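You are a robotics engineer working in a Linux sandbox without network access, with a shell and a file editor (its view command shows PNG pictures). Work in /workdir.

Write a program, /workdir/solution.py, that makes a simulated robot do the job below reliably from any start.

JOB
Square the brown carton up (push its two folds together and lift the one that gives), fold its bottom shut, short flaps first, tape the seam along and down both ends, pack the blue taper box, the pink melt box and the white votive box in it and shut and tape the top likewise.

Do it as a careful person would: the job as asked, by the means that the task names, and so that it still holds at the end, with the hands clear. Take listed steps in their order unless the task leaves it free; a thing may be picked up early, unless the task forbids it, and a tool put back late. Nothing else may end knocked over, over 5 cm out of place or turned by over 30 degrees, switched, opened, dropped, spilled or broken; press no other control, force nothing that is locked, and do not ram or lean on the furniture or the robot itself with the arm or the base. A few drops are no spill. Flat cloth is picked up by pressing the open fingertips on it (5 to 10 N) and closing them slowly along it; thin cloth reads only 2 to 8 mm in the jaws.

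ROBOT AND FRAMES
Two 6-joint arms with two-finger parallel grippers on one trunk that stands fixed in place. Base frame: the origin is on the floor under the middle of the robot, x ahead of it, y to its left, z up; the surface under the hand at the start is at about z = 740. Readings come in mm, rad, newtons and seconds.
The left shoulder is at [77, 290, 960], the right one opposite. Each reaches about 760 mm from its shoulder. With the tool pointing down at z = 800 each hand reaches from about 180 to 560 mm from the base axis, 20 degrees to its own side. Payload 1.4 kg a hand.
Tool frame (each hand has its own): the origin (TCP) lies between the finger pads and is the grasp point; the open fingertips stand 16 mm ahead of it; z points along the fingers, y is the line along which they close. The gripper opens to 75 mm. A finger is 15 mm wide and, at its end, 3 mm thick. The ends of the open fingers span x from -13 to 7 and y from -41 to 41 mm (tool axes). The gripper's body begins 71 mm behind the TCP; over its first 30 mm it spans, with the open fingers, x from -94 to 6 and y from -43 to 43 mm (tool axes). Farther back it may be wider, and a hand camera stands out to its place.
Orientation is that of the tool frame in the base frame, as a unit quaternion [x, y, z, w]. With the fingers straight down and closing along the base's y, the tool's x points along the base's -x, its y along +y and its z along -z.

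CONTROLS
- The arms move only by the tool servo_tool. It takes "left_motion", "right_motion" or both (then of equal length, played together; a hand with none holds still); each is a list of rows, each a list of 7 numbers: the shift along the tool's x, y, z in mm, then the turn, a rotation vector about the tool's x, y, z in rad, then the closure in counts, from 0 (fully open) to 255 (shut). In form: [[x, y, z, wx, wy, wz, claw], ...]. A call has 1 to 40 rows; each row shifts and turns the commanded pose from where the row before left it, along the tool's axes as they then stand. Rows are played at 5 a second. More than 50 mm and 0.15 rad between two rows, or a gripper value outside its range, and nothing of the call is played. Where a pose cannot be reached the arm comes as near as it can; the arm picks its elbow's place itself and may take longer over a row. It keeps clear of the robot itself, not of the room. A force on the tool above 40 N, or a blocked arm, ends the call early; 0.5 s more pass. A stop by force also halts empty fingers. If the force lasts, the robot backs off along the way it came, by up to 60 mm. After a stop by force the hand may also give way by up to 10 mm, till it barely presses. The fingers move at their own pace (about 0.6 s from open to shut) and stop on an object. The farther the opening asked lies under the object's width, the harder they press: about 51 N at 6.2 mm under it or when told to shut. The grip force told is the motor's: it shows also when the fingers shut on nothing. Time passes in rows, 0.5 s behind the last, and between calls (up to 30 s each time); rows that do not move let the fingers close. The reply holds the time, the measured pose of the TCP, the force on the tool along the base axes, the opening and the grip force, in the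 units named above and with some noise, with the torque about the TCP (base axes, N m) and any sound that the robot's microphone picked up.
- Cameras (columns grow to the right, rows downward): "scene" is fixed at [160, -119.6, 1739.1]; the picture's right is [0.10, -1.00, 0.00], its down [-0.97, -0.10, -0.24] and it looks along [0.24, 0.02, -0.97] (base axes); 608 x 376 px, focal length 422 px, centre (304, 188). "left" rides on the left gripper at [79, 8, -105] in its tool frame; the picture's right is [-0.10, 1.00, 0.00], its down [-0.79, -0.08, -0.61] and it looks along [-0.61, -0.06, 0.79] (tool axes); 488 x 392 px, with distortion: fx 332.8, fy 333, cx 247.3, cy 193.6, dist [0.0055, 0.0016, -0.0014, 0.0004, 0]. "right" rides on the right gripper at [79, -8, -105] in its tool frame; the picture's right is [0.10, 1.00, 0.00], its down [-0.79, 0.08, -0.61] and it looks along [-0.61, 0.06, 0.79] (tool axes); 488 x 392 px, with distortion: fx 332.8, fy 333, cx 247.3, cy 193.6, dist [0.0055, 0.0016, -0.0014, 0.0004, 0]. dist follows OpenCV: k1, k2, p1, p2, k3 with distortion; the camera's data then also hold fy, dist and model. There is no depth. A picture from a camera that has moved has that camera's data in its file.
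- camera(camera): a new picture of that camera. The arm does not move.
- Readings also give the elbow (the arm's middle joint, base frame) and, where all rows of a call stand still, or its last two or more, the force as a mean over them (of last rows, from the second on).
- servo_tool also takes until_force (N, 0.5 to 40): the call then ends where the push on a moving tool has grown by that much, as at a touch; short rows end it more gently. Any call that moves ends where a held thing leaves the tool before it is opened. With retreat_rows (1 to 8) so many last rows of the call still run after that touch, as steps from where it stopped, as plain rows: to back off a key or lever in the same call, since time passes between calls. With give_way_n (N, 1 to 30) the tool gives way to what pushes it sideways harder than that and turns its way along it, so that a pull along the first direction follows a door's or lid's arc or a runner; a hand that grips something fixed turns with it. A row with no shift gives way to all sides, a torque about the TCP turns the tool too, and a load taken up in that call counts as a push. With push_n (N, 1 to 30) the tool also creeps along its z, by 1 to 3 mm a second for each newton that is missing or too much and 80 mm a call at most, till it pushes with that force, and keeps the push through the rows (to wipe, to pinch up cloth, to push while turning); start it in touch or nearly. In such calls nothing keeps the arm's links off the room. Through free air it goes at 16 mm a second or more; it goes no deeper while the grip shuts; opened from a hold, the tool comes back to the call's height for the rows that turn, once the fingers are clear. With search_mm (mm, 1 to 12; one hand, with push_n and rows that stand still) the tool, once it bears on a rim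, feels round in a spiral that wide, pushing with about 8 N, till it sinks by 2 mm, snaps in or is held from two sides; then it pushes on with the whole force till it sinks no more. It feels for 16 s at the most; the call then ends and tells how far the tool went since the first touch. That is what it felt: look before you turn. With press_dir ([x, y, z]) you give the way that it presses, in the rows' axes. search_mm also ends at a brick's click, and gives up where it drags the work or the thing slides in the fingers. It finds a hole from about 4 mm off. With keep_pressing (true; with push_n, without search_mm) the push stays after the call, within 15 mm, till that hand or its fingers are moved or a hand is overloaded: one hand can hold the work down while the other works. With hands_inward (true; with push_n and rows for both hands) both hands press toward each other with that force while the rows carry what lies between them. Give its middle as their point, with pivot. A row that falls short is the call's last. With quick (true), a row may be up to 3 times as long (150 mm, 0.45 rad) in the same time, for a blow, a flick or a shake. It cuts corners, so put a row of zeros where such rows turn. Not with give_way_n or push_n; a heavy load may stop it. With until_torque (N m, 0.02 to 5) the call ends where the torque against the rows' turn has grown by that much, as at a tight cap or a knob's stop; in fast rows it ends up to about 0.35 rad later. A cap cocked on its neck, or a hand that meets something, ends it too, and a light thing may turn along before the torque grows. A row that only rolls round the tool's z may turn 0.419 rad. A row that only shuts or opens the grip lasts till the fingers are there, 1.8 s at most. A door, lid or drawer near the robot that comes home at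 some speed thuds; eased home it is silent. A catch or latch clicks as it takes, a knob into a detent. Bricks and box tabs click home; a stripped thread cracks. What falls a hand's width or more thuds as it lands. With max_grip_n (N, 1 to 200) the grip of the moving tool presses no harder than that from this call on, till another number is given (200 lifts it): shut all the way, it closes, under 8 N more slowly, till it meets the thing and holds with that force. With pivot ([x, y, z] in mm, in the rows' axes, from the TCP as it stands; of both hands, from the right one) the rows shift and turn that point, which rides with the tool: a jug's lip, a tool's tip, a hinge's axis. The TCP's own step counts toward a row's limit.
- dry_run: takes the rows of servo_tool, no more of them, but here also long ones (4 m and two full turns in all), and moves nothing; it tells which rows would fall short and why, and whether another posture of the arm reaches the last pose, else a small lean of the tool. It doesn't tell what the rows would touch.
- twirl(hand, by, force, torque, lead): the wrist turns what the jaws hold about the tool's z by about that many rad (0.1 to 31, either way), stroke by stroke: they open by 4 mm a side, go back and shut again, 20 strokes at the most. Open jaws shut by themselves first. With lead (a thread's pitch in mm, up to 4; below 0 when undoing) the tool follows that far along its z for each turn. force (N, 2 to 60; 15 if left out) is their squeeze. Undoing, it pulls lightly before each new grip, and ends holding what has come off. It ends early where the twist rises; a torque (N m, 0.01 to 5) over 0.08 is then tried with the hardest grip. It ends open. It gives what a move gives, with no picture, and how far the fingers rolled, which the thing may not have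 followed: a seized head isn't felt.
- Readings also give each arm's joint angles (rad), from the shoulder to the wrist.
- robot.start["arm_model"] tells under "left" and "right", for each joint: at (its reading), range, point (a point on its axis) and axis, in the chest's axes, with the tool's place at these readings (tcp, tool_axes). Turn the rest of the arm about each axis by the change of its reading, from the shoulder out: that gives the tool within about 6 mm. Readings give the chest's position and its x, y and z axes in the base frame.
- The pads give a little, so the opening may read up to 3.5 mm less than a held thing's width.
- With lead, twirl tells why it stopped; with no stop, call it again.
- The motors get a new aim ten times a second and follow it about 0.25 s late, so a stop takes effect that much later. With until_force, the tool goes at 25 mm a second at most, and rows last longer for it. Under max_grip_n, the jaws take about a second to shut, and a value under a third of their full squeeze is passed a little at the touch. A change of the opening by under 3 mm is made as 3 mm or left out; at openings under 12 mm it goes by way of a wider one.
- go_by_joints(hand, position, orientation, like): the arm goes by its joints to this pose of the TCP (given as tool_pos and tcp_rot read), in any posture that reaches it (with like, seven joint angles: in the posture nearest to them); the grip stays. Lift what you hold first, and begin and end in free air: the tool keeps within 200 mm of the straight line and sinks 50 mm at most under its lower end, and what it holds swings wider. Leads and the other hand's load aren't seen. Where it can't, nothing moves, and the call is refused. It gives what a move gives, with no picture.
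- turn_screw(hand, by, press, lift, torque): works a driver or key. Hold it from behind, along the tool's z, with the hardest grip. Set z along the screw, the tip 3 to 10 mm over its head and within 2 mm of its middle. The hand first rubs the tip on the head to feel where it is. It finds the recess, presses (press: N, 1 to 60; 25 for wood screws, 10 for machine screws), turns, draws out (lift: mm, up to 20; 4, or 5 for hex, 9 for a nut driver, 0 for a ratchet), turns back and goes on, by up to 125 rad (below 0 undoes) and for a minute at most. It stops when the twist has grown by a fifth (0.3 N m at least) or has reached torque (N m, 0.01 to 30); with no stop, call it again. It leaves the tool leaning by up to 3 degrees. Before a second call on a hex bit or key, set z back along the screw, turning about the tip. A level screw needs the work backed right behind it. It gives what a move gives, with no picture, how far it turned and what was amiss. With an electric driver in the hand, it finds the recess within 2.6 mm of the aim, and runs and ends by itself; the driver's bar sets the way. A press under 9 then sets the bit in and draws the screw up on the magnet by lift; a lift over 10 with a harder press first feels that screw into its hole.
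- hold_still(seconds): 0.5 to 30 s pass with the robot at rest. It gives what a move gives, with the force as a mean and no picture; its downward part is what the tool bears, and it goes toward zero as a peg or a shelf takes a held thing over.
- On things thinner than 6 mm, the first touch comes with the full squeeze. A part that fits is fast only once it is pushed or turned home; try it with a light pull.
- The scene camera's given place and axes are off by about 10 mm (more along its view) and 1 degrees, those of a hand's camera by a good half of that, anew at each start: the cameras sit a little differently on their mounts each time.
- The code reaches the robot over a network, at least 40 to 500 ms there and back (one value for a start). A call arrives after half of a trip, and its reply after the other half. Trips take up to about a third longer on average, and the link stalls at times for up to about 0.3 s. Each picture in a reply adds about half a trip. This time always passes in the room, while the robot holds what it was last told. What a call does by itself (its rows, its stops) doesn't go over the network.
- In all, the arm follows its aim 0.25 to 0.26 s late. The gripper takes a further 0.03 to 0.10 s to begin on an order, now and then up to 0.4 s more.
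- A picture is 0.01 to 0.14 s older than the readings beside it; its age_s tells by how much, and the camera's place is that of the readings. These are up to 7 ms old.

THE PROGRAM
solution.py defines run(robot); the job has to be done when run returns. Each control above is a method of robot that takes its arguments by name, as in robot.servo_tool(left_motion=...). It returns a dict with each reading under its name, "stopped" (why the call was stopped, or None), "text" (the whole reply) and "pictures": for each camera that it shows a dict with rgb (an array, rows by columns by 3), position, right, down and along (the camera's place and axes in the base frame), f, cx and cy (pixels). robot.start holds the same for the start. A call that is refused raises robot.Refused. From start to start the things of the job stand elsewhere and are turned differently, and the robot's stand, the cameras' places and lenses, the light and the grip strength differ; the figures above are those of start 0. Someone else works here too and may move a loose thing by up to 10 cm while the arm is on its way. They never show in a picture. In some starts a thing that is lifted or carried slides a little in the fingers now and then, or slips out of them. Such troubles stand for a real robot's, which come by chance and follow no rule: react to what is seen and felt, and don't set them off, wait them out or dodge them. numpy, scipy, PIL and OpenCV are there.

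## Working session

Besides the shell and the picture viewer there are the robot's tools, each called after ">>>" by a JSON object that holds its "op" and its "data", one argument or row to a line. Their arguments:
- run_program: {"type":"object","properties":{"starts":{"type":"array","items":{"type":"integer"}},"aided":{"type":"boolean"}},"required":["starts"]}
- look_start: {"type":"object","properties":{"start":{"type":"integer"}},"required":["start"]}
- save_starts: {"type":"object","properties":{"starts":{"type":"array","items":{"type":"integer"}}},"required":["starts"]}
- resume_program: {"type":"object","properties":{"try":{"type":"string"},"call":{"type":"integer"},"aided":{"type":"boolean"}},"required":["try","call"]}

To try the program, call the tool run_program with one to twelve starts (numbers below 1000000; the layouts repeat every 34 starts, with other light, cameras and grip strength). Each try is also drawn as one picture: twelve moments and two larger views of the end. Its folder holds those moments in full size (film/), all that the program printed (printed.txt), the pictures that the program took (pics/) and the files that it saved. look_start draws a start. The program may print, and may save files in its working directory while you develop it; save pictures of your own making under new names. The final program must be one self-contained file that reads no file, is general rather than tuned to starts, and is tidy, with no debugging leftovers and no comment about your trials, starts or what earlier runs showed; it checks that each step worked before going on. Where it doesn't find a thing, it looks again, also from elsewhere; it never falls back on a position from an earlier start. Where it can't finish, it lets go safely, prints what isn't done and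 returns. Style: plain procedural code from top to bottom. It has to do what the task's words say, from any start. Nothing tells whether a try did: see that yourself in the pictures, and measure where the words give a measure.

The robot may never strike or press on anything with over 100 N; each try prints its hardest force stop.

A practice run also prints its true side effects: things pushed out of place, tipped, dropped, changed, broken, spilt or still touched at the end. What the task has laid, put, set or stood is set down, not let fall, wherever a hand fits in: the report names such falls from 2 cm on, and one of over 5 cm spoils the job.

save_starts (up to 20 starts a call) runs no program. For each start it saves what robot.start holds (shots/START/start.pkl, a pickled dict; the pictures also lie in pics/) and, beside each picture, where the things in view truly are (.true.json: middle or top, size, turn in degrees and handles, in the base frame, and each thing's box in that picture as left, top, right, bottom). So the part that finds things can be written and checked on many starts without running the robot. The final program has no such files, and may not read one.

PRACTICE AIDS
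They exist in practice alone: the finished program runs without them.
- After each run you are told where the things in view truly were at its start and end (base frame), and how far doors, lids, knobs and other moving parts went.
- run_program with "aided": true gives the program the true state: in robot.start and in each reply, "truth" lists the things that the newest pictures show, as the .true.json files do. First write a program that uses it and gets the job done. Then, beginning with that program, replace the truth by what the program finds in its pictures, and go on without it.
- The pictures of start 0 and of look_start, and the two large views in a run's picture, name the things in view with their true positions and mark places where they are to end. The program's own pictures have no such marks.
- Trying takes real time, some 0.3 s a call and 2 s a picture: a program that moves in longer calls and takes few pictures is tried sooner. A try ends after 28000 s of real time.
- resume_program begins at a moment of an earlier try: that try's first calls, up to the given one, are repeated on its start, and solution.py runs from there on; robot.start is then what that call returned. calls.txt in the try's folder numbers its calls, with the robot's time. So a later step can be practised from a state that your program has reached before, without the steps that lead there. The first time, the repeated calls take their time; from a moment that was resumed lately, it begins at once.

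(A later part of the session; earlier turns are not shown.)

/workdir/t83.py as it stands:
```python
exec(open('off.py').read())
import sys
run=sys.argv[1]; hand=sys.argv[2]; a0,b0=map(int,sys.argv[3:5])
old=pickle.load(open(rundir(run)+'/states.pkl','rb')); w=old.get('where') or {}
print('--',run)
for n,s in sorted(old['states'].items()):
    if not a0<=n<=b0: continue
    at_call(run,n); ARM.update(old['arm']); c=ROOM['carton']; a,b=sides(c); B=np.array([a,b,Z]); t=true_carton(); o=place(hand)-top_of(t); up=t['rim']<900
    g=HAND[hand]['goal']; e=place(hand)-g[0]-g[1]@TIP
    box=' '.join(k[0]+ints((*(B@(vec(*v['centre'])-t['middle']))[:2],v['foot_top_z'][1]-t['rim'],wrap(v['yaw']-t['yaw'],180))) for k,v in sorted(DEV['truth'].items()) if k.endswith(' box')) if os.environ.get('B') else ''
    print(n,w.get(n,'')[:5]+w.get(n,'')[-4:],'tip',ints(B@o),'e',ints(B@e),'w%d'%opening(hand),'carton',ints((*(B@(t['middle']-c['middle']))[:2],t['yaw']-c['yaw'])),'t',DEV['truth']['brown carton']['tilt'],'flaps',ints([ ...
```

```bash
cd /workdir && B=1 python3 t83.py 095_start88 right 503 545; B=1 python3 t83.py 095_start32 right 472 512 | grep -v fold_
```

```text
-- 095_start88
503 park::496 tip (-148,671,182) e (2,-4,-1) w50 carton (6,1,0) t 90 flaps (0,89,-1,-1) F (-3,3,3) z (-25,22,-94) b(3,-18,-70,0) p(-52,-3,-36,-85) w(1,-4,-30,-89)
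504 shoot:503 tip (-148,671,182) e (2,-4,-1) w50 carton (6,1,0) t 90 flaps (0,89,-1,-1) F (-3,3,3) z (-25,22,-94) b(3,-18,-70,0) p(-52,-3,-36,-85) w(1,-4,-30,-89)
505 shove1198 tip (-57,32,96) e (7,-1,-1) w0 carton (5,3,0) t 90 flaps (0,89,-1,-1) F (1,8,-3) z (-27,-1,-96) b(3,-18,-70,0) p(-52,-3,-36,-85) w(1,-4,-30,-89)
506 shove1199 tip (-97,34,-10) e (1,2,-2) w0 carton (5,3,0) t 90 flaps (0,89,-1,-1) F (0,-1,2) z (-47,7,-88) b(3,-18,-70,0) p(-52,-3,-36,-85) w(1,-4,-30,-89)
507 shove1200 tip (-103,34,-51) e (0,2,0) w0 carton (5,3,0) t 90 flaps (0,89,-1,-1) F (1,0,2) z (-47,7,-88) b(3,-18,-70,0) p(-52,-3,-36,-85) w(1,-4,-30,-89)
508 shove1203 tip (-92,35,-48) e (0,3,1) w19 carton (4,2,0) t 90 flaps (0,86,-1,-1) F (0,3,0) z (-41,7,-91) b(4,-18,-70,0) p(-43,-7,-32,87) w(6,-4,-30,87)
509 shove1203 tip (-78,32,-39) e (1,-2,5) w44 carton (0,1,0) t 90 flaps (0,86,-1,-1) F (-2,0,-2) z (-37,6,-93) b(7,-18,-70,0) p(-28,-12,-36,76) w(23,-9,-30,76)
510 shove1203 tip (-64,35,-36) e (-1,0,5) w74 carton (-2,0,0) t 90 flaps (-1,86,-1,-1) F (-2,-7,1) z (-34,7,-94) b(5,-18,-70,0) p(-4,-11,-32,69) w(48,-8,-30,69)
511 shove1204 tip (-48,34,98) e (1,-2,1) w19 carton (-2,0,0) t 90 flaps (-1,86,-1,-1) F (-1,-4,-1) z (-12,-4,-99) b(5,-18,-70,0) p(-3,-10,-36,67) w(50,-8,-30,67)
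512 mark:1769 tip (-47,34,100) e (1,-2,3) w0 carton (-2,0,0) t 90 flaps (-1,86,-1,-1) F (-1,-3,-1) z (-12,-4,-99) b(5,-18,-70,0) p(-3,-10,-36,67) w(50,-8,-30,67)
513 park::496 tip (-140,677,184) e (3,-1,0) w0 carton (-2,0,0) t 90 flaps (-1,86,-1,-1) F (-3,3,4) z (-25,23,-94) b(5,-18,-70,0) p(-3,-10,-36,67) w(50,-8,-30,67)
514 shoot:503 tip (-140,677,184) e (3,-1,0) w0 carton (-2,0,0) t 90 flaps (-1,86,-1,-1) F (-3,3,4) z (-25,23,-94) b(5,-18,-70,0) p(-3,-10,-36,67) w(50,-8,-30,67)
516 fold_1139 tip (-148,-6,107) e (1,-2,2) w0 carton (5,2,0) t 90 flaps (-1,86,-1,-1) F (1,8,-1) z (-60,-3,-80) b(5,-18,-70,0) p(-3,-10,-36,67) w(50,-9,-30,67)
517 fold_1140 tip (-149,-4,80) e (0,-1,-1) w0 carton (5,2,0) t 90 flaps (-1,86,-1,-1) F (1,-1,2) z (-59,-2,-80) b(5,-18,-70,0) p(-3,-10,-36,67) w(50,-9,-30,67)
518 fold_1142 tip (-141,3,64) e (0,6,-7) w0 carton (5,2,0) t 90 flaps (0,86,-1,-1) F (-1,-4,2) z (-59,0,-81) b(5,-18,-70,0) p(-3,-10,-36,67) w(50,-9,-30,67)
519 fold_1142 tip (-122,3,61) e (1,6,-9) w0 carton (5,2,0) t 90 flaps (12,86,-1,-1) F (-4,-4,4) z (-59,0,-81) b(5,-18,-70,0) p(-3,-10,-36,67) w(50,-9,-30,67)
520 fold_1142 tip (-111,3,58) e (6,2,-5) w0 carton (16,-1,1) t 90 flaps (22,86,-1,-1) F (-3,-4,5) z (-59,-2,-81) b(5,-18,-70,0) p(-3,-10,-36,67) w(49,-8,-30,67)
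521 fold_1142 tip (-100,4,51) e (1,2,-2) w0 carton (16,-1,1) t 90 flaps (31,86,-1,-1) F (-2,1,7) z (-59,-2,-80) b(5,-18,-70,0) p(-3,-10,-36,67) w(49,-8,-30,67)
522 fold_1142 tip (-82,6,34) e (6,4,-5) w0 carton (16,-1,1) t 90 flaps (51,86,-1,-1) F (1,1,8) z (-61,-1,-79) b(5,-18,-70,0) p(-3,-10,-36,67) w(49,-8,-30,67)
523 fold_1142 tip (-69,3,5) e (11,0,-18) w0 carton (16,-1,1) t 90 flaps (76,86,-1,-1) F (0,0,6) z (-57,-2,-82) b(5,-18,-70,0) p(-3,-10,-36,67) w(49,-8,-30,67)
524 fold_1149 tip (-67,2,-19) e (2,-2,-24) w0 carton (16,-1,1) t 90 flaps (103,87,-1,-1) F (-1,-1,7) z (-50,-3,-87) b(5,-18,-70,0) p(-3,-10,-36,67) w(49,-8,-30,67)
525 fold_1149 tip (-62,5,-32) e (7,2,-29) w0 carton (16,-1,1) t 90 flaps (114,87,-1,-1) F (-2,7,5) z (-40,-1,-92) b(5,-18,-70,0) p(-3,-10,-36,67) w(49,-8,-30,67)
526 fold_1149 tip (-63,4,-32) e (6,0,-19) w0 carton (16,-1,1) t 90 flaps (114,86,-1,-1) F (4,4,11) z (-34,-1,-94) b(5,-18,-70,0) p(-3,-10,-36,67) w(49,-8,-30,67)
527 fold_1149 tip (-63,3,-30) e (6,0,-11) w0 carton (16,-1,1) t 90 flaps (114,86,-1,-1) F (3,4,9) z (-25,-2,-97) b(5,-18,-70,0) p(-3,-10,-36,67) w(49,-8,-30,67)
528 fold_1151 tip (-83,1,101) e (1,-2,-1) w0 carton (16,-1,1) t 90 flaps (64,86,-1,-1) F (2,9,-3) z (-26,-2,-97) b(5,-18,-70,0) p(-3,-10,-36,67) w(49,-8,-30,67)
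529 mark:1769 tip (-82,2,102) e (2,-1,0) w0 carton (16,-1,1) t 90 flaps (64,86,-1,-1) F (0,8,-3) z (-26,-2,-97) b(5,-18,-70,0) p(-3,-10,-36,67) w(49,-8,-30,67)
530 park::496 tip (-150,681,183) e (1,-1,0) w0 carton (16,-1,1) t 90 flaps (64,86,-1,-1) F (-3,3,2) z (-25,24,-94) b(5,-18,-70,0) p(-3,-10,-36,67) w(49,-8,-30,67)
531 shoot:503 tip (-150,681,183) e (1,-1,0) w0 carton (16,-1,1) t 90 flaps (64,86,-1,-1) F (-3,3,2) z (-25,24,-94) b(5,-18,-70,0) p(-3,-10,-36,67) w(49,-8,-30,67)
532 creas1175 tip (-95,23,94) e (2,-18,2) w58 carton (4,2,1) t 90 flaps (64,86,-1,-1) F (4,9,-3) z (-6,-10,-99) b(5,-18,-70,0) p(-3,-10,-36,67) w(49,-8,-30,67)
533 creas1176 tip (-97,30,43) e (-1,-10,-4) w58 carton (4,2,1) t 90 flaps (64,86,-1,-1) F (1,3,0) z (-3,1,-100) b(5,-18,-70,0) p(-3,-10,-36,67) w(49,-8,-30,67)
534 work:1171 tip (-95,40,11) e (2,0,-14) w58 carton (4,2,1) t 90 flaps (74,86,-1,-1) F (-1,-1,1) z (1,8,-100) b(5,-18,-70,0) p(-3,-10,-36,67) w(49,-8,-30,67)
535 work:1171 tip (-90,55,-22) e (6,16,-27) w58 carton (3,4,0) t 90 flaps (108,86,-1,-1) F (-3,-10,1) z (2,15,-99) b(5,-18,-70,0) p(-3,-10,-36,67) w(50,-9,-30,67)
536 work:1171 tip (-90,55,-30) e (5,16,-15) w58 carton (3,4,0) t 90 flaps (114,86,-1,-1) F (-1,-7,6) z (2,13,-99) b(5,-18,-70,0) p(-3,-10,-36,67) w(49,-10,-30,67)
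537 work:1171 tip (-87,54,-34) e (6,15,-1) w54 carton (2,4,0) t 90 flaps (114,86,-1,-1) F (0,5,13) z (2,13,-99) b(6,-19,-70,0) p(-2,-11,-36,67) w(49,-10,-30,67)
538 work:1171 tip (-88,54,-34) e (5,15,13) w53 carton (2,3,0) t 90 flaps (114,86,-1,-1) F (2,13,13) z (2,13,-99) b(6,-18,-70,0) p(-2,-10,-36,67) w(50,-9,-30,67)
539 work:1171 tip (-94,52,-34) e (4,9,15) w53 carton (3,0,2) t 90 flaps (114,86,-1,-1) F (4,13,12) z (2,11,-99) b(5,-18,-70,0) p(-4,-11,-36,67) w(49,-8,-30,67)
540 work:1171 tip (-95,50,-34) e (5,0,15) w53 carton (0,-8,2) t 90 flaps (114,86,-1,-1) F (4,12,14) z (1,9,-100) b(6,-18,-70,0) p(-3,-11,-36,67) w(51,-8,-30,67)
541 work:1171 tip (-92,50,-30) e (3,0,17) w53 carton (0,-8,2) t 90 flaps (114,86,-1,-1) F (-5,-8,7) z (2,8,-100) b(6,-18,-70,0) p(-3,-11,-36,67) w(51,-8,-30,67)
542 work:1171 tip (-94,51,-22) e (1,-1,11) w45 carton (2,-9,2) t 90 flaps (112,86,-1,-1) F (0,1,-1) z (0,8,-100) b(6,-18,-70,0) p(-2,-11,-36,67) w(51,-8,-30,67)
543 work:1171 tip (-93,50,-7) e (0,-2,6) w49 carton (1,-9,2) t 90 flaps (95,86,-1,-1) F (0,2,-1) z (-1,7,-100) b(6,-18,-70,0) p(-2,-11,-36,67) w(51,-8,-30,67)
544 work:1171 tip (-100,39,34) e (-6,-12,7) w52 carton (1,-9,2) t 90 flaps (68,86,-1,-1) F (2,6,-3) z (-3,1,-100) b(6,-18,-70,0) p(-2,-11,-36,67) w(51,-8,-30,67)
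545 work:1171 tip (-98,38,101) e (-4,-13,4) w52 carton (1,-9,2) t 90 flaps (68,86,-1,-1) F (-3,-9,1) z (-7,-10,-99) b(6,-18,-70,0) p(-2,-11,-36,67) w(51,-8,-30,67)
-- 095_start32
472 shove1198 tip (-55,34,97) e (5,-1,0) w1 carton (-1,0,0) t 90 flaps (0,92,-1,-1) F (0,8,-3) z (-27,4,-96) b(-3,-10,-70,1) p(-48,0,-36,-85) w(6,-1,-30,-90)
473 shove1199 tip (-94,37,-8) e (-1,2,-1) w1 carton (-1,0,0) t 90 flaps (0,92,-1,-1) F (1,0,1) z (-47,7,-88) b(-3,-10,-70,1) p(-48,0,-36,-85) w(6,-1,-30,-90)
474 shove1200 tip (-97,40,-49) e (0,5,1) w1 carton (-1,0,0) t 90 flaps (0,92,-1,-1) F (1,-1,4) z (-47,8,-88) b(-3,-10,-70,1) p(-48,0,-36,-85) w(6,-1,-30,-90)
475 shove1203 tip (-93,37,-46) e (-4,3,2) w19 carton (-1,0,0) t 90 flaps (0,86,-1,-1) F (-1,-1,-1) z (-42,8,-90) b(-3,-10,-70,1) p(-42,-5,-36,-89) w(6,-1,-30,-89)
476 shove1203 tip (-74,34,-41) e (1,0,4) w44 carton (-5,1,2) t 90 flaps (0,86,-1,-1) F (-2,0,-2) z (-37,7,-93) b(-1,-11,-70,0) p(-15,-9,-36,85) w(32,-6,-30,85)
477 shove1203 tip (-61,36,-37) e (-1,2,4) w74 carton (-5,1,2) t 90 flaps (-1,86,-1,-1) F (-1,3,-2) z (-34,8,-94) b(-3,-11,-70,0) p(8,-9,-36,79) w(56,-8,-30,79)
478 shove1204 tip (-46,37,100) e (0,2,2) w14 carton (-5,1,2) t 90 flaps (-1,86,-1,-1) F (1,1,-3) z (-10,3,-99) b(-3,-11,-70,0) p(9,-9,-36,78) w(58,-8,-30,78)
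479 mark:1769 tip (-46,37,100) e (0,2,2) w0 carton (-5,1,2) t 90 flaps (-1,86,-1,-1) F (0,-1,-1) z (-10,3,-99) b(-3,-11,-70,0) p(9,-9,-36,78) w(58,-8,-30,78)
480 park::496 tip (-193,629,184) e (1,2,1) w0 carton (-5,1,2) t 90 flaps (-1,86,-1,-1) F (-2,3,3) z (-25,24,-94) b(-3,-11,-70,0) p(9,-9,-36,78) w(58,-8,-30,78)
481 shoot:503 tip (-193,629,184) e (1,2,1) w0 carton (-5,1,2) t 90 flaps (-1,86,-1,-1) F (-2,3,3) z (-25,24,-94) b(-3,-11,-70,0) p(9,-9,-36,78) w(58,-8,-30,78)
496 mark:1769 tip (-75,6,102) e (1,1,0) w0 carton (0,1,0) t 90 flaps (70,86,-1,-1) F (0,-1,-3) z (-26,-1,-97) b(-2,-11,-70,0) p(9,-8,-36,78) w(58,-9,-30,78)
497 park::496 tip (-179,634,182) e (0,3,-2) w0 carton (0,1,0) t 90 flaps (70,86,-1,-1) F (-3,3,3) z (-24,24,-94) b(-2,-11,-70,0) p(9,-8,-36,78) w(58,-9,-30,78)
498 shoot:503 tip (-179,634,182) e (0,3,-2) w0 carton (0,1,0) t 90 flaps (70,86,-1,-1) F (-3,3,3) z (-24,24,-94) b(-2,-11,-70,0) p(9,-8,-36,78) w(58,-9,-30,78)
499 creas1175 tip (-90,44,92) e (3,2,0) w58 carton (0,0,0) t 90 flaps (70,86,-1,-1) F (2,8,-2) z (-2,3,-100) b(-2,-11,-70,0) p(9,-8,-36,78) w(58,-9,-30,78)
500 creas1176 tip (-92,43,44) e (1,1,-3) w58 carton (0,0,0) t 90 flaps (70,86,-1,-1) F (0,-2,1) z (1,8,-100) b(-2,-11,-70,0) p(9,-8,-36,78) w(58,-9,-30,78)
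501 work:1171 tip (-92,40,22) e (0,-2,-3) w58 carton (0,0,0) t 90 flaps (70,86,-1,-1) F (0,0,2) z (0,7,-100) b(-2,-11,-70,0) p(9,-8,-36,78) w(58,-9,-30,78)
502 work:1171 tip (-92,43,-4) e (0,1,-9) w58 carton (0,0,0) t 90 flaps (91,86,-1,-1) F (1,0,3) z (0,8,-100) b(-2,-11,-70,0) p(9,-8,-36,78) w(58,-9,-30,78)
503 work:1171 tip (-94,43,-23) e (-2,1,-8) w58 carton (0,0,0) t 90 flaps (112,86,-1,-1) F (-1,-1,3) z (-1,8,-100) b(-2,-11,-70,0) p(9,-8,-36,78) w(58,-9,-30,78)
504 work:1171 tip (-86,41,-41) e (3,0,-8) w49 carton (-1,1,0) t 90 flaps (129,86,-1,-1) F (-2,-1,4) z (1,8,-100) b(-2,-12,-70,0) p(10,-9,-36,78) w(58,-10,-30,78)
505 work:1171 tip (-91,44,-50) e (0,1,-3) w42 carton (1,0,0) t 90 flaps (139,86,-1,-1) F (0,0,5) z (0,8,-100) b(-2,-11,-70,0) p(9,-8,-36,78) w(58,-9,-30,78)
506 work:1171 tip (-98,45,-52) e (-1,1,-3) w35 carton (3,-1,-1) t 90 flaps (148,86,-1,-1) F (4,7,3) z (-1,9,-100) b(-2,-11,-70,1) p(9,-8,-36,79) w(58,-9,-30,79)
507 work:1171 tip (-98,45,-51) e (3,2,-2) w29 carton (2,-1,-1) t 90 flaps (150,86,-1,-1) F (3,8,3) z (2,9,-100) b(-2,-11,-70,1) p(9,-8,-36,79) w(58,-9,-30,79)
508 work:1171 tip (-94,43,-48) e (2,0,-1) w35 carton (2,-1,-1) t 90 flaps (144,86,-1,-1) F (-2,-7,-1) z (1,8,-100) b(-2,-11,-70,1) p(9,-8,-36,79) w(58,-9,-30,79)
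509 work:1171 tip (-90,46,-35) e (4,3,-2) w43 carton (2,-1,-1) t 90 flaps (129,86,-1,-1) F (1,0,-2) z (0,9,-100) b(-2,-11,-70,1) p(9,-8,-36,79) w(58,-9,-30,79)
510 work:1171 tip (-93,45,-11) e (1,3,2) w50 carton (2,0,0) t 90 flaps (103,86,-1,-1) F (1,1,-2) z (0,8,-100) b(-3,-11,-70,0) p(8,-8,-36,78) w(57,-10,-30,78)
511 work:1171 tip (-95,46,27) e (0,4,0) w53 carton (2,0,0) t 90 flaps (89,86,-1,-1) F (2,0,-3) z (-1,8,-100) b(-3,-11,-70,0) p(8,-8,-36,78) w(57,-10,-30,78)
512 work:1171 tip (-94,43,97) e (1,1,0) w53 carton (2,0,0) t 90 flaps (89,86,-1,-1) F (0,1,-3) z (-2,1,-100) b(-3,-11,-70,0) p(8,-8,-36,78) w(57,-10,-30,78)
```

```bash
cd /workdir && wc -l src/*.py && cat src/a_motion.py
```

```text
  496 src/a_motion.py
  224 src/b_vision.py
  110 src/b_vision2.py
   78 src/b_vision3.py
  509 src/c_steps.py
  306 src/d_job.py
  108 src/dev.py
   92 src/dev2.py
 1923 total
"""Squares up a carton, tapes its bottom, packs three boxes into it and tapes its top.

Lengths are in mm, angles in degrees (joint readings in rad) and forces in newtons.
"""
import math
from contextlib import suppress
from functools import partial
from itertools import product

import cv2
import numpy as np
from scipy.optimize import least_squares
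from scipy.spatial.transform import Rotation

HANDS = ('left', 'right')
X, Y, Z = np.eye(3)
TABLE = 740.0

LINK = {}   # the robot, its newest readings and what it has heard
ARM = {}    # for each hand: its kinematic model
HAND = {}   # for each hand: what it was last told and what it holds
ROOM = {}   # what has been found in the room


class Trouble(Exception):
    """A step did not work."""


def check(good, complaint):
    if not good:
        raise Trouble(complaint)


# ---------------------------------------------------------------- geometry

def vec(*values):
    return np.array(values, float)


def cos(degrees):
    return math.cos(math.radians(degrees))


def sin(degrees):
    return math.sin(math.radians(degrees))


def norm(v):
    return float(np.linalg.norm(v))


def unit(v):
    return np.asarray(v, float) / norm(v)


def level(point):
    """The place on the table under a point."""
    return vec(point[0], point[1], TABLE)


def heading(degrees):
    return vec(cos(degrees), sin(degrees), 0)


def bearing(v):
    return math.degrees(math.atan2(v[1], v[0]))


def wrap(degrees, period=360):
    return (degrees + period / 2) % period - period / 2


def frame(z, x):
    """Axes with the given z, and with x as near the given one as it can be."""
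    z = unit(z)
    x = unit(x - z * (x @ z))
    return np.column_stack([x, np.cross(z, x), z])


def matrix(turn):
    return cv2.Rodrigues(np.asarray(turn, float))[0]


def rotvec(R):
    return Rotation.from_matrix(R).as_rotvec()


def about(axis, degrees):
    return matrix(unit(axis) * math.radians(degrees))


def between(a, b, share):
    return a[0] + (b[0] - a[0]) * share, a[1] @ matrix(rotvec(a[1].T @ b[1]) * share)


def steps(a, b, shift, turn):
    """How many steps of at most this shift and turn (rad) lead from one pose to another."""
    return max(1, math.ceil(max(norm(a[0] - b[0]) / shift, norm(rotvec(a[1].T @ b[1])) / turn) - 1e-6))


# ---------------------------------------------------------------- kinematics

JOINTS = [0, 1, 3, 4, 5, 6]
TCP = np.zeros(3)                                         # the grasp point, tool frame
TIP = vec(-3, 0, 16)                                      # middle of the fingertips, tool frame
STIFFNESS = vec(80, 80, 80, 10, 10, 10)                   # of the joints, N m / rad
FRICTION = vec(0.58, 0.78, 0.64, 0.22, 0.19, 0.16)        # of unloaded joints, N m
BINDING = vec(0.16, 0.16, 0.16, 0.03, 0.03, 0.03)         # share of a joint's load that adds to its friction
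ELBOW = 0.52                                              # the least bend at which the arm still follows well, rad
SAG = 0.04                                                # share of the arm's weight that the motors leave unborne
EXACT = np.zeros(15)   # an arm's errors: of its six joints, of its base's place, of its camera's place and turn


def load_arms(start):
    chest = vec(*start['chest position'])
    for hand in HANDS:
        model = start['arm_model'][hand]
        ARM[hand] = dict(at=np.array(model['at'])[JOINTS], range=np.array(model['range'])[JOINTS],
                         points=np.array(model['point'])[JOINTS] + chest,
                         axes=np.array([unit(a) for a in np.array(model['axis'])[JOINTS]]),
                         p=vec(*model['tcp']) + chest, R=np.array(model['tool_axes']).T, errors=EXACT)
        HAND[hand] = dict(claw=0, load=None, held=[])
        anchor(hand)


def forward(hand, q, errors=None):
    """Tool position, tool axes, joint points and joint axes where the joints read q."""
    arm = ARM[hand]
    errors = arm['errors'] if errors is None else errors
    R, shift, points, axes = np.eye(3), errors[6:9], [], []
    for point, axis, angle in zip(arm['points'], arm['axes'], q + np.radians(errors[:6]) - arm['at']):
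        points.append(R @ point + shift)
        axes.append(R @ axis)
        R = R @ matrix(axis * angle)
        shift = points[-1] - R @ point
    return R @ arm['p'] + shift, R @ arm['R'], np.array(points), np.array(axes)


def inverse(hand, p, R, q, rounds=40):
    """Joint angles near q that reach a pose, and by how much they miss it."""
    low, high = ARM[hand]['range'].T
    for _ in range(rounds):
        now, axes_now, points, axes = forward(hand, q)
        miss = np.r_[p - now, 200 * rotvec(R @ axes_now.T)]
        if norm(miss) < 0.1:
            break
        slope = np.vstack([np.cross(axes, now - points).T, 200 * axes.T])
        change = np.linalg.solve(slope.T @ slope + 30 * np.eye(6), slope.T @ miss)
        q = np.clip(q + change * min(1, 0.4 / np.abs(change).max()), low + 0.02, high - 0.02)
    return q, norm(miss)


def shoulder(hand):
    return ARM[hand]['points'][0]


def facing(hand, p, roll=0.0):
    """Joint angles with the arm turned toward a point and the hand pointing down."""
    turn = math.radians(bearing(p - shoulder(hand))) * ARM[hand]['axes'][0][2]
    return vec(turn, 0.4, 1.4, 1.0, math.pi / 2, roll)


def best_posture(hand, point, R, on, weights, margin):
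    """Joint angles, clear of their limits, that bring the tool's point `on` to `point` in axes near R."""
    low, high = ARM[hand]['range'].T
    low, high = low + math.radians(margin), high - math.radians(margin)
    low[2] = ELBOW

    def miss(q, weigh):
        p, axes = forward(hand, q)[:2]
        return np.r_[p + axes @ on - point, weigh @ rotvec(axes @ R.T)]

    def slope(q, weigh):
        p, tool_axes, points, axes = forward(hand, q)
        return np.vstack([np.cross(axes, p + tool_axes @ on - points).T, weigh @ axes.T])

    q = facing(hand, point)
    for scale in (60, 6):
        q = least_squares(miss, q, slope, (low, high), xtol=1e-3, ftol=1e-4, max_nfev=60, args=(scale * np.diag(weights) @ R.T,)).x
    return q


def nearest(hand, point, R, on=TIP, weights=(1, 1, 1), margin=8):
    """The axes nearest to R in which the arm brings the tool's point `on` to `point`."""
    return forward(hand, best_posture(hand, point, R, on, weights, margin))[1]


def posture(hand, p, R):
    """Joint angles that reach a pose, or None."""
    for roll in (0, -1.5, 1.5, None):
        start = best_posture(hand, p, R, TCP, (20, 20, 20), 2) if roll is None else facing(hand, p, roll)
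        q, miss = inverse(hand, p, R, start, 30)
        if miss < 3:
            return q
    return None


# ---------------------------------------------------------------- motion

def call(control, **arguments):
    reply = getattr(LINK['robot'], control)(**arguments)
    if 'left_tool_pos' in reply:
        LINK['now'] = reply
    LINK['heard'] += str(reply.get('heard', ''))
    return reply


def joints(hand):
    return np.array(LINK['now'][hand + '_joint angles'])[JOINTS]


def reading(hand):
    now = LINK['now']
    return joints(hand), vec(*now[hand + '_tool_pos']), Rotation.from_quat(now[hand + '_tcp_rot']).as_matrix()


def corrected(hand, q, p, R, errors=None):
    """Where the tool truly is at these readings."""
    read, true = forward(hand, q, EXACT), forward(hand, q, errors)
    return p + true[0] - read[0], true[1] @ read[1].T @ R


def pose(hand):
    return corrected(hand, *reading(hand))


def place(hand, on=TIP):
    p, R = pose(hand)
    return p + R @ on


def opening(hand):
    return LINK['now'][hand + '_gripper_width']


def claw(gap):
    return round(255 * (1 - gap / 75))


def way(point, R, force=None, gap=None, on=TIP):
    """A waypoint: the tool's point `on` lies at `point` and pushes with `force`, the jaws `gap` apart."""
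    return point - R @ on, R, None if gap is None else claw(gap), None if force is None else (force, on)


def leads(hand, q, push):
    """How far the soft joints have to be led to bear their load and to push, and how much farther to move."""
    p, R, points, axes = forward(hand, q)
    weight, torque = np.zeros(6), np.zeros(6)
    for last, middle, force in ((2, points[1:3].mean(axis=0), 13), (3, points[2:4].mean(axis=0), 10),
                                (6, p + R @ vec(-35, 0, -140), 15)):
        weight[:last] += np.cross(axes, middle - points)[:last, 2] * force / 1000
    for burden in (HAND[hand]['load'], push):
        if burden is not None:
            torque += np.cross(axes, p + R @ burden[1] - points) @ burden[0] / 1000
    return (torque + SAG * weight) / STIFFNESS, (FRICTION + BINDING * np.abs(weight + torque)) / STIFFNESS


def anchor(hand):
    """Makes the pose that the arm reads its commanded pose, from which all later rows count."""
    q, p, R = reading(hand)
    with suppress(LINK['robot'].Refused):
        call('go_by_joints', hand=hand, position=p.tolist(), orientation=Rotation.from_matrix(R).as_quat().tolist(),
             like=LINK['now'][hand + '_joint angles'])
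    HAND[hand].update(told=q, aim=(p, R), push=None)
    adopt(hand)


def adopt(hand, normals=(), on=TIP):
    """Lets the next move start from where the hand has got to, so that it makes up what is missing.

    Along the normals of what the point `on` presses against, the goal stays, and so does the force.
    """
    state = HAND[hand]
    p, R = pose(hand)
    for normal in normals:
        p = p + normal * (normal @ (state['goal'][0] + state['goal'][1] @ on - p - R @ on))
    q = inverse(hand, p, R, joints(hand))[0]
    lead, friction = leads(hand, q, state['push'])
    trail = np.clip((state['told'] - q - lead) / friction, -1, 1)
    state.update(goal=(p, R), q=q, trail=trail, extra=state['told'] - q - lead - friction * trail)


def blend(a, b, share):
    if a is None and b is None:
        return None
    a, b = a or (0 * b[0], b[1]), b or (0 * a[0], a[1])
    return a[0] + (b[0] - a[0]) * share, a[1] + (b[1] - a[1]) * share


def advance(hand, last, goal, **changes):
    """The state in which the hand is at a goal near the last one."""
    q, miss = inverse(hand, *goal, last['q'])
    check(miss < 20, 'a pose is out of reach')
    state = dict(last, goal=goal, q=q, trail=np.clip(last['trail'] + (q - last['q']) / 0.002, -1, 1), **changes)
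    lead, friction = leads(hand, q, state['push'])
    low, high = ARM[hand]['range'].T
    told = np.clip(q + lead + friction * state['trail'] + state['extra'], low + 0.005, high - 0.005)
    return dict(state, told=told, aim=forward(hand, told, EXACT)[:2])


def plan(ways, shift, turn, swing, free):
    """The states that the hands pass through, one for each row."""
    states = {hand: [dict(HAND[hand])] for hand in ways}
    for index in range(len(next(iter(ways.values())))):
        starts = {hand: states[hand][-1] for hand in ways}
        ends = {hand: (*ways[hand][index], None, None)[:4] for hand in ways}
        count = max(steps(starts[hand]['goal'], ends[hand], shift, turn) for hand in ways)
        if swing:
            arcs = {hand: posture(hand, *ends[hand][:2]) for hand in ways}
            check(all(q is not None for q in arcs.values()), 'a pose is out of reach')
            count = max(count, *(int(np.abs(arcs[hand] - starts[hand]['q']).max() / (1.3 * turn)) for hand in ways))
        for share in np.arange(1, count + 1) / count:
            news = {}
            for hand in ways:
                start, (_, _, jaws, push) = starts[hand], ends[hand]
                if swing:
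                    goal = forward(hand, start['q'] + (arcs[hand] - start['q']) * share)[:2]
                else:
                    goal = between(start['goal'], ends[hand], share)
                news[hand] = advance(hand, states[hand][-1], goal, push=blend(start['push'], push, share),
                                     extra=start['extra'] * (1 - share * free), claw=start['claw'] if jaws is None else jaws)
            parts = max(steps(states[hand][-1]['aim'], news[hand]['aim'], 48, 0.145) for hand in ways)
            for hand, new in news.items():
                aim = states[hand][-1]['aim']
                states[hand] += [dict(new, aim=between(aim, new['aim'], (k + 1) / parts)) for k in range(parts)]
    return states


def row(a, b, jaws):
    return [*(a[1].T @ (b[0] - a[0])).tolist(), *rotvec(a[1].T @ b[1]).tolist(), jaws]


def servo(**arguments):
    reply = call('servo_tool', **arguments)
    if reply['stopped'] or 'out of reach' in reply['text']:
        for hand in HANDS:
            anchor(hand)
        raise Trouble(reply['stopped'] or 'a move fell short')
    for hand in HANDS:
        check(HAND[hand]['load'] is None or opening(hand) > 15, 'the %s hand has lost its load' % hand)


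def play(ways, shift=30, turn=0.11, rest=1, swing=False, free=False, **options):
    """Plays each hand's waypoints, in straight lines or (swing) by the joints, and rests for some rows."""
    states = plan(ways, shift, turn, swing, free)
    for hand in ways:
        states[hand] += states[hand][-1:] * rest
    for first in range(0, len(states[hand]) - 1, 40):
        rows = {}
        for hand in ways:
            part = states[hand][first:first + 41]
            rows[hand + '_motion'] = [row(a['aim'], b['aim'], b['claw']) for a, b in zip(part, part[1:])]
            HAND[hand] = dict(part[-1])
        servo(**rows, **options)


def press_on(ways, **options):
    """Like play, but from where the hands are: what holds them up meets more force with every call."""
    for hand in ways:
        adopt(hand)
    play(ways, **options)


def move(ways, **options):
    """Like play, but through free air: it drops the force that was built up before."""
    press_on(ways, free=True, **options)


def grip(hand, gap, force=200):
    """Works the jaws in place and gives their opening."""
    HAND[hand]['claw'] = claw(gap)
    servo(**{hand + '_motion': [[0] * 6 + [claw(gap)]] * 3}, max_grip_n=force)
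    return opening(hand)


def let_go(hand, gap):
    HAND[hand].update(load=None, held=[])
    grip(hand, gap)


def lift_off(hand, rise):
    """Raises the hand straight up."""
    point, R = place(hand), pose(hand)[1]
    move({hand: [way(point + Z * up, nearest(hand, point + Z * up, R)) for up in (rise / 3, rise * 2 / 3, rise)]})


# ---------------------------------------------------------------- ways through free air

FINGER = [(-3, 0, 8, 10), (-15, 3, -20, 22), (-15, 12, -55, 25), (-50, 12, -60, 25), (-80, 15, -62, 20)]
PALM = [(-44, 0, -110, 45), (-44, 0, -170, 45), (40, 0, -120, 12), (93, 0, -118, 22)]


def balls(hand, q, gap=None):
    """Middles and radii of balls that fill the hand, what it holds and the arm."""
    p, R, points, _ = forward(hand, q)
    half = (75 * (1 - HAND[hand]['claw'] / 255) if gap is None else gap) / 2
    fingers = [(x, side * (half + y), z, r) for side in (-1, 1) for x, y, z, r in FINGER]
    tool = np.array(fingers + PALM + HAND[hand]['held'], float)
    links = [points[k] + (points[k + 1] - points[k]) * share for k in (1, 2) for share in (0.3, 0.55, 0.8, 1)]
    return np.vstack([p + tool[:, :3] @ R.T, links, points[4]]), np.r_[tool[:, 3], [45] * 9]


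def clearance(hand, q, gap=None):
    """How far the arm stays from the table, the other arm, the robot's shelf and the carton."""
    middles, radii = balls(hand, q, gap)
    other = HANDS[hand == 'left']
    others, sizes = balls(other, HAND[other]['q'])
    room = np.minimum(middles[:, 2] - TABLE, (np.linalg.norm(middles[:, None] - others, axis=2) - sizes - 20).min(axis=1))
    for middle, along, half, top in [(vec(60, 0, 0), X, (100, 500), 870), *ROOM.get('blocks', [])]:
        offset = middles - middle
        out = np.column_stack([np.abs(offset @ along) - half[0], np.abs(offset @ np.cross(Z, along)) - half[1],
                               middles[:, 2] - top])
        room = np.minimum(room, np.linalg.norm(np.maximum(out, 0), axis=1) + np.minimum(out.max(axis=1), 0))
    return (room - radii).min()


def raised(hand, q, rise):
    """Joint angles that hold the tool higher up, turned as little as may be."""
    p, R = forward(hand, q)[:2]
    up, miss = inverse(hand, p + Z * rise, R, q, 15)
    if miss < 1 and up[2] > min(q[2], 0.6) - 0.01 and abs(up[3]) < max(1.42, abs(q[3]) + 0.01):
        return up
    up = q.copy()
    for _ in range(12):
        now, _, points, axes = forward(hand, up)
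        slope = np.cross(axes, now - points).T[:, :3]
        up[:3] += 0.7 * np.linalg.solve(slope.T @ slope + 100 * np.eye(3), slope.T @ (p + Z * rise - now))
        up[2] = max(up[2], min(q[2], 0.6))
    low, high = ARM[hand]['range'].T
    return np.clip(up, low + 0.05, high - 0.05)


def free_rises(hand, q):
    """The postures straight above q, by their rise, from the first that is clear of everything."""
    above = {rise: raised(hand, q, rise) for rise in range(0, 281, 40)}
    room = {rise: min(clearance(hand, up), 5) for rise, up in above.items()}
    return {rise: up for rise, up in above.items() if rise >= max(room, key=room.get)}


def route(hand, end):
    """Waypoints that lead up, over and down to a pose."""
    first, last = joints(hand), posture(hand, *end[:2])
    check(last is not None, 'a pose is out of reach')
    ups, downs = (free_rises(hand, q) for q in (first, last))
    spare = [clearance(hand, q) - 3 for q in (first, last)]
    low = [forward(hand, q)[0][2] - 3 for q in (first, last)]
    best = None
    for up, down in sorted(((a, b) for a in ups for b in downs), key=sum):
        worst = 0
        for share in np.linspace(0, 1, 17):
            q = ups[up] + (downs[down] - ups[up]) * share
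            need = min(25, spare[0] + 100 * share + up, spare[1] + 100 * (1 - share) + down)
            height = min(TABLE + 130, low[0] + 900 * share + up, low[1] + 900 * (1 - share) + down)
            worst = min(worst, clearance(hand, q) - need, forward(hand, q)[0][2] - height)
            if best is not None and worst <= best[0]:
                break
        if best is None or worst > best[0]:
            best = worst, [forward(hand, q)[:2] for q, rise in ((ups[up], up), (downs[down], down)) if rise]
        if worst >= 0:
            break
    return best[1] + [end]


def travel(hand, end):
    """Goes through free air to a waypoint."""
    path = route(hand, end)
    try:
        move({hand: path}, swing=True)
    except Trouble:
        check(HAND[hand]['load'] is None, 'the %s hand was held up with its load' % hand)
        park(hand)
        move({hand: route(hand, end)}, swing=True)


def arch(hand, end, on, rise):
    """Goes to a waypoint with the tool's point `on` on a flat arch, while the tool turns as the joints would turn it."""
    first, last = joints(hand), posture(hand, *end[:2])
    check(last is not None, 'a pose is out of reach')
    start, path = place(hand, on), []
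    for share in np.arange(1, 6) / 6:
        point = start + (end[0] + end[1] @ on - start) * share + Z * rise * sin(180 * share)
        path.append(way(point, nearest(hand, point, forward(hand, first + (last - first) * share)[1], on), on=on))
    move({hand: path + [end]})


def park(*hands):
    """Turns the arms aside, out of the scene camera's view of the table."""
    ways = {}
    for hand in hands or HANDS:
        out = heading(90 if hand == 'left' else -100)
        end = level(shoulder(hand)) + out * 290 + Z * 300, frame(out * sin(20) - Z * cos(20), -out)
        if norm(pose(hand)[0] - end[0]) > 40:
            ways[hand] = route(hand, end)
    count = max(map(len, ways.values()), default=0)
    if ways:
        move({hand: path + path[-1:] * (count - len(path)) for hand, path in ways.items()}, shift=45, turn=0.13, rest=0, swing=True)
```

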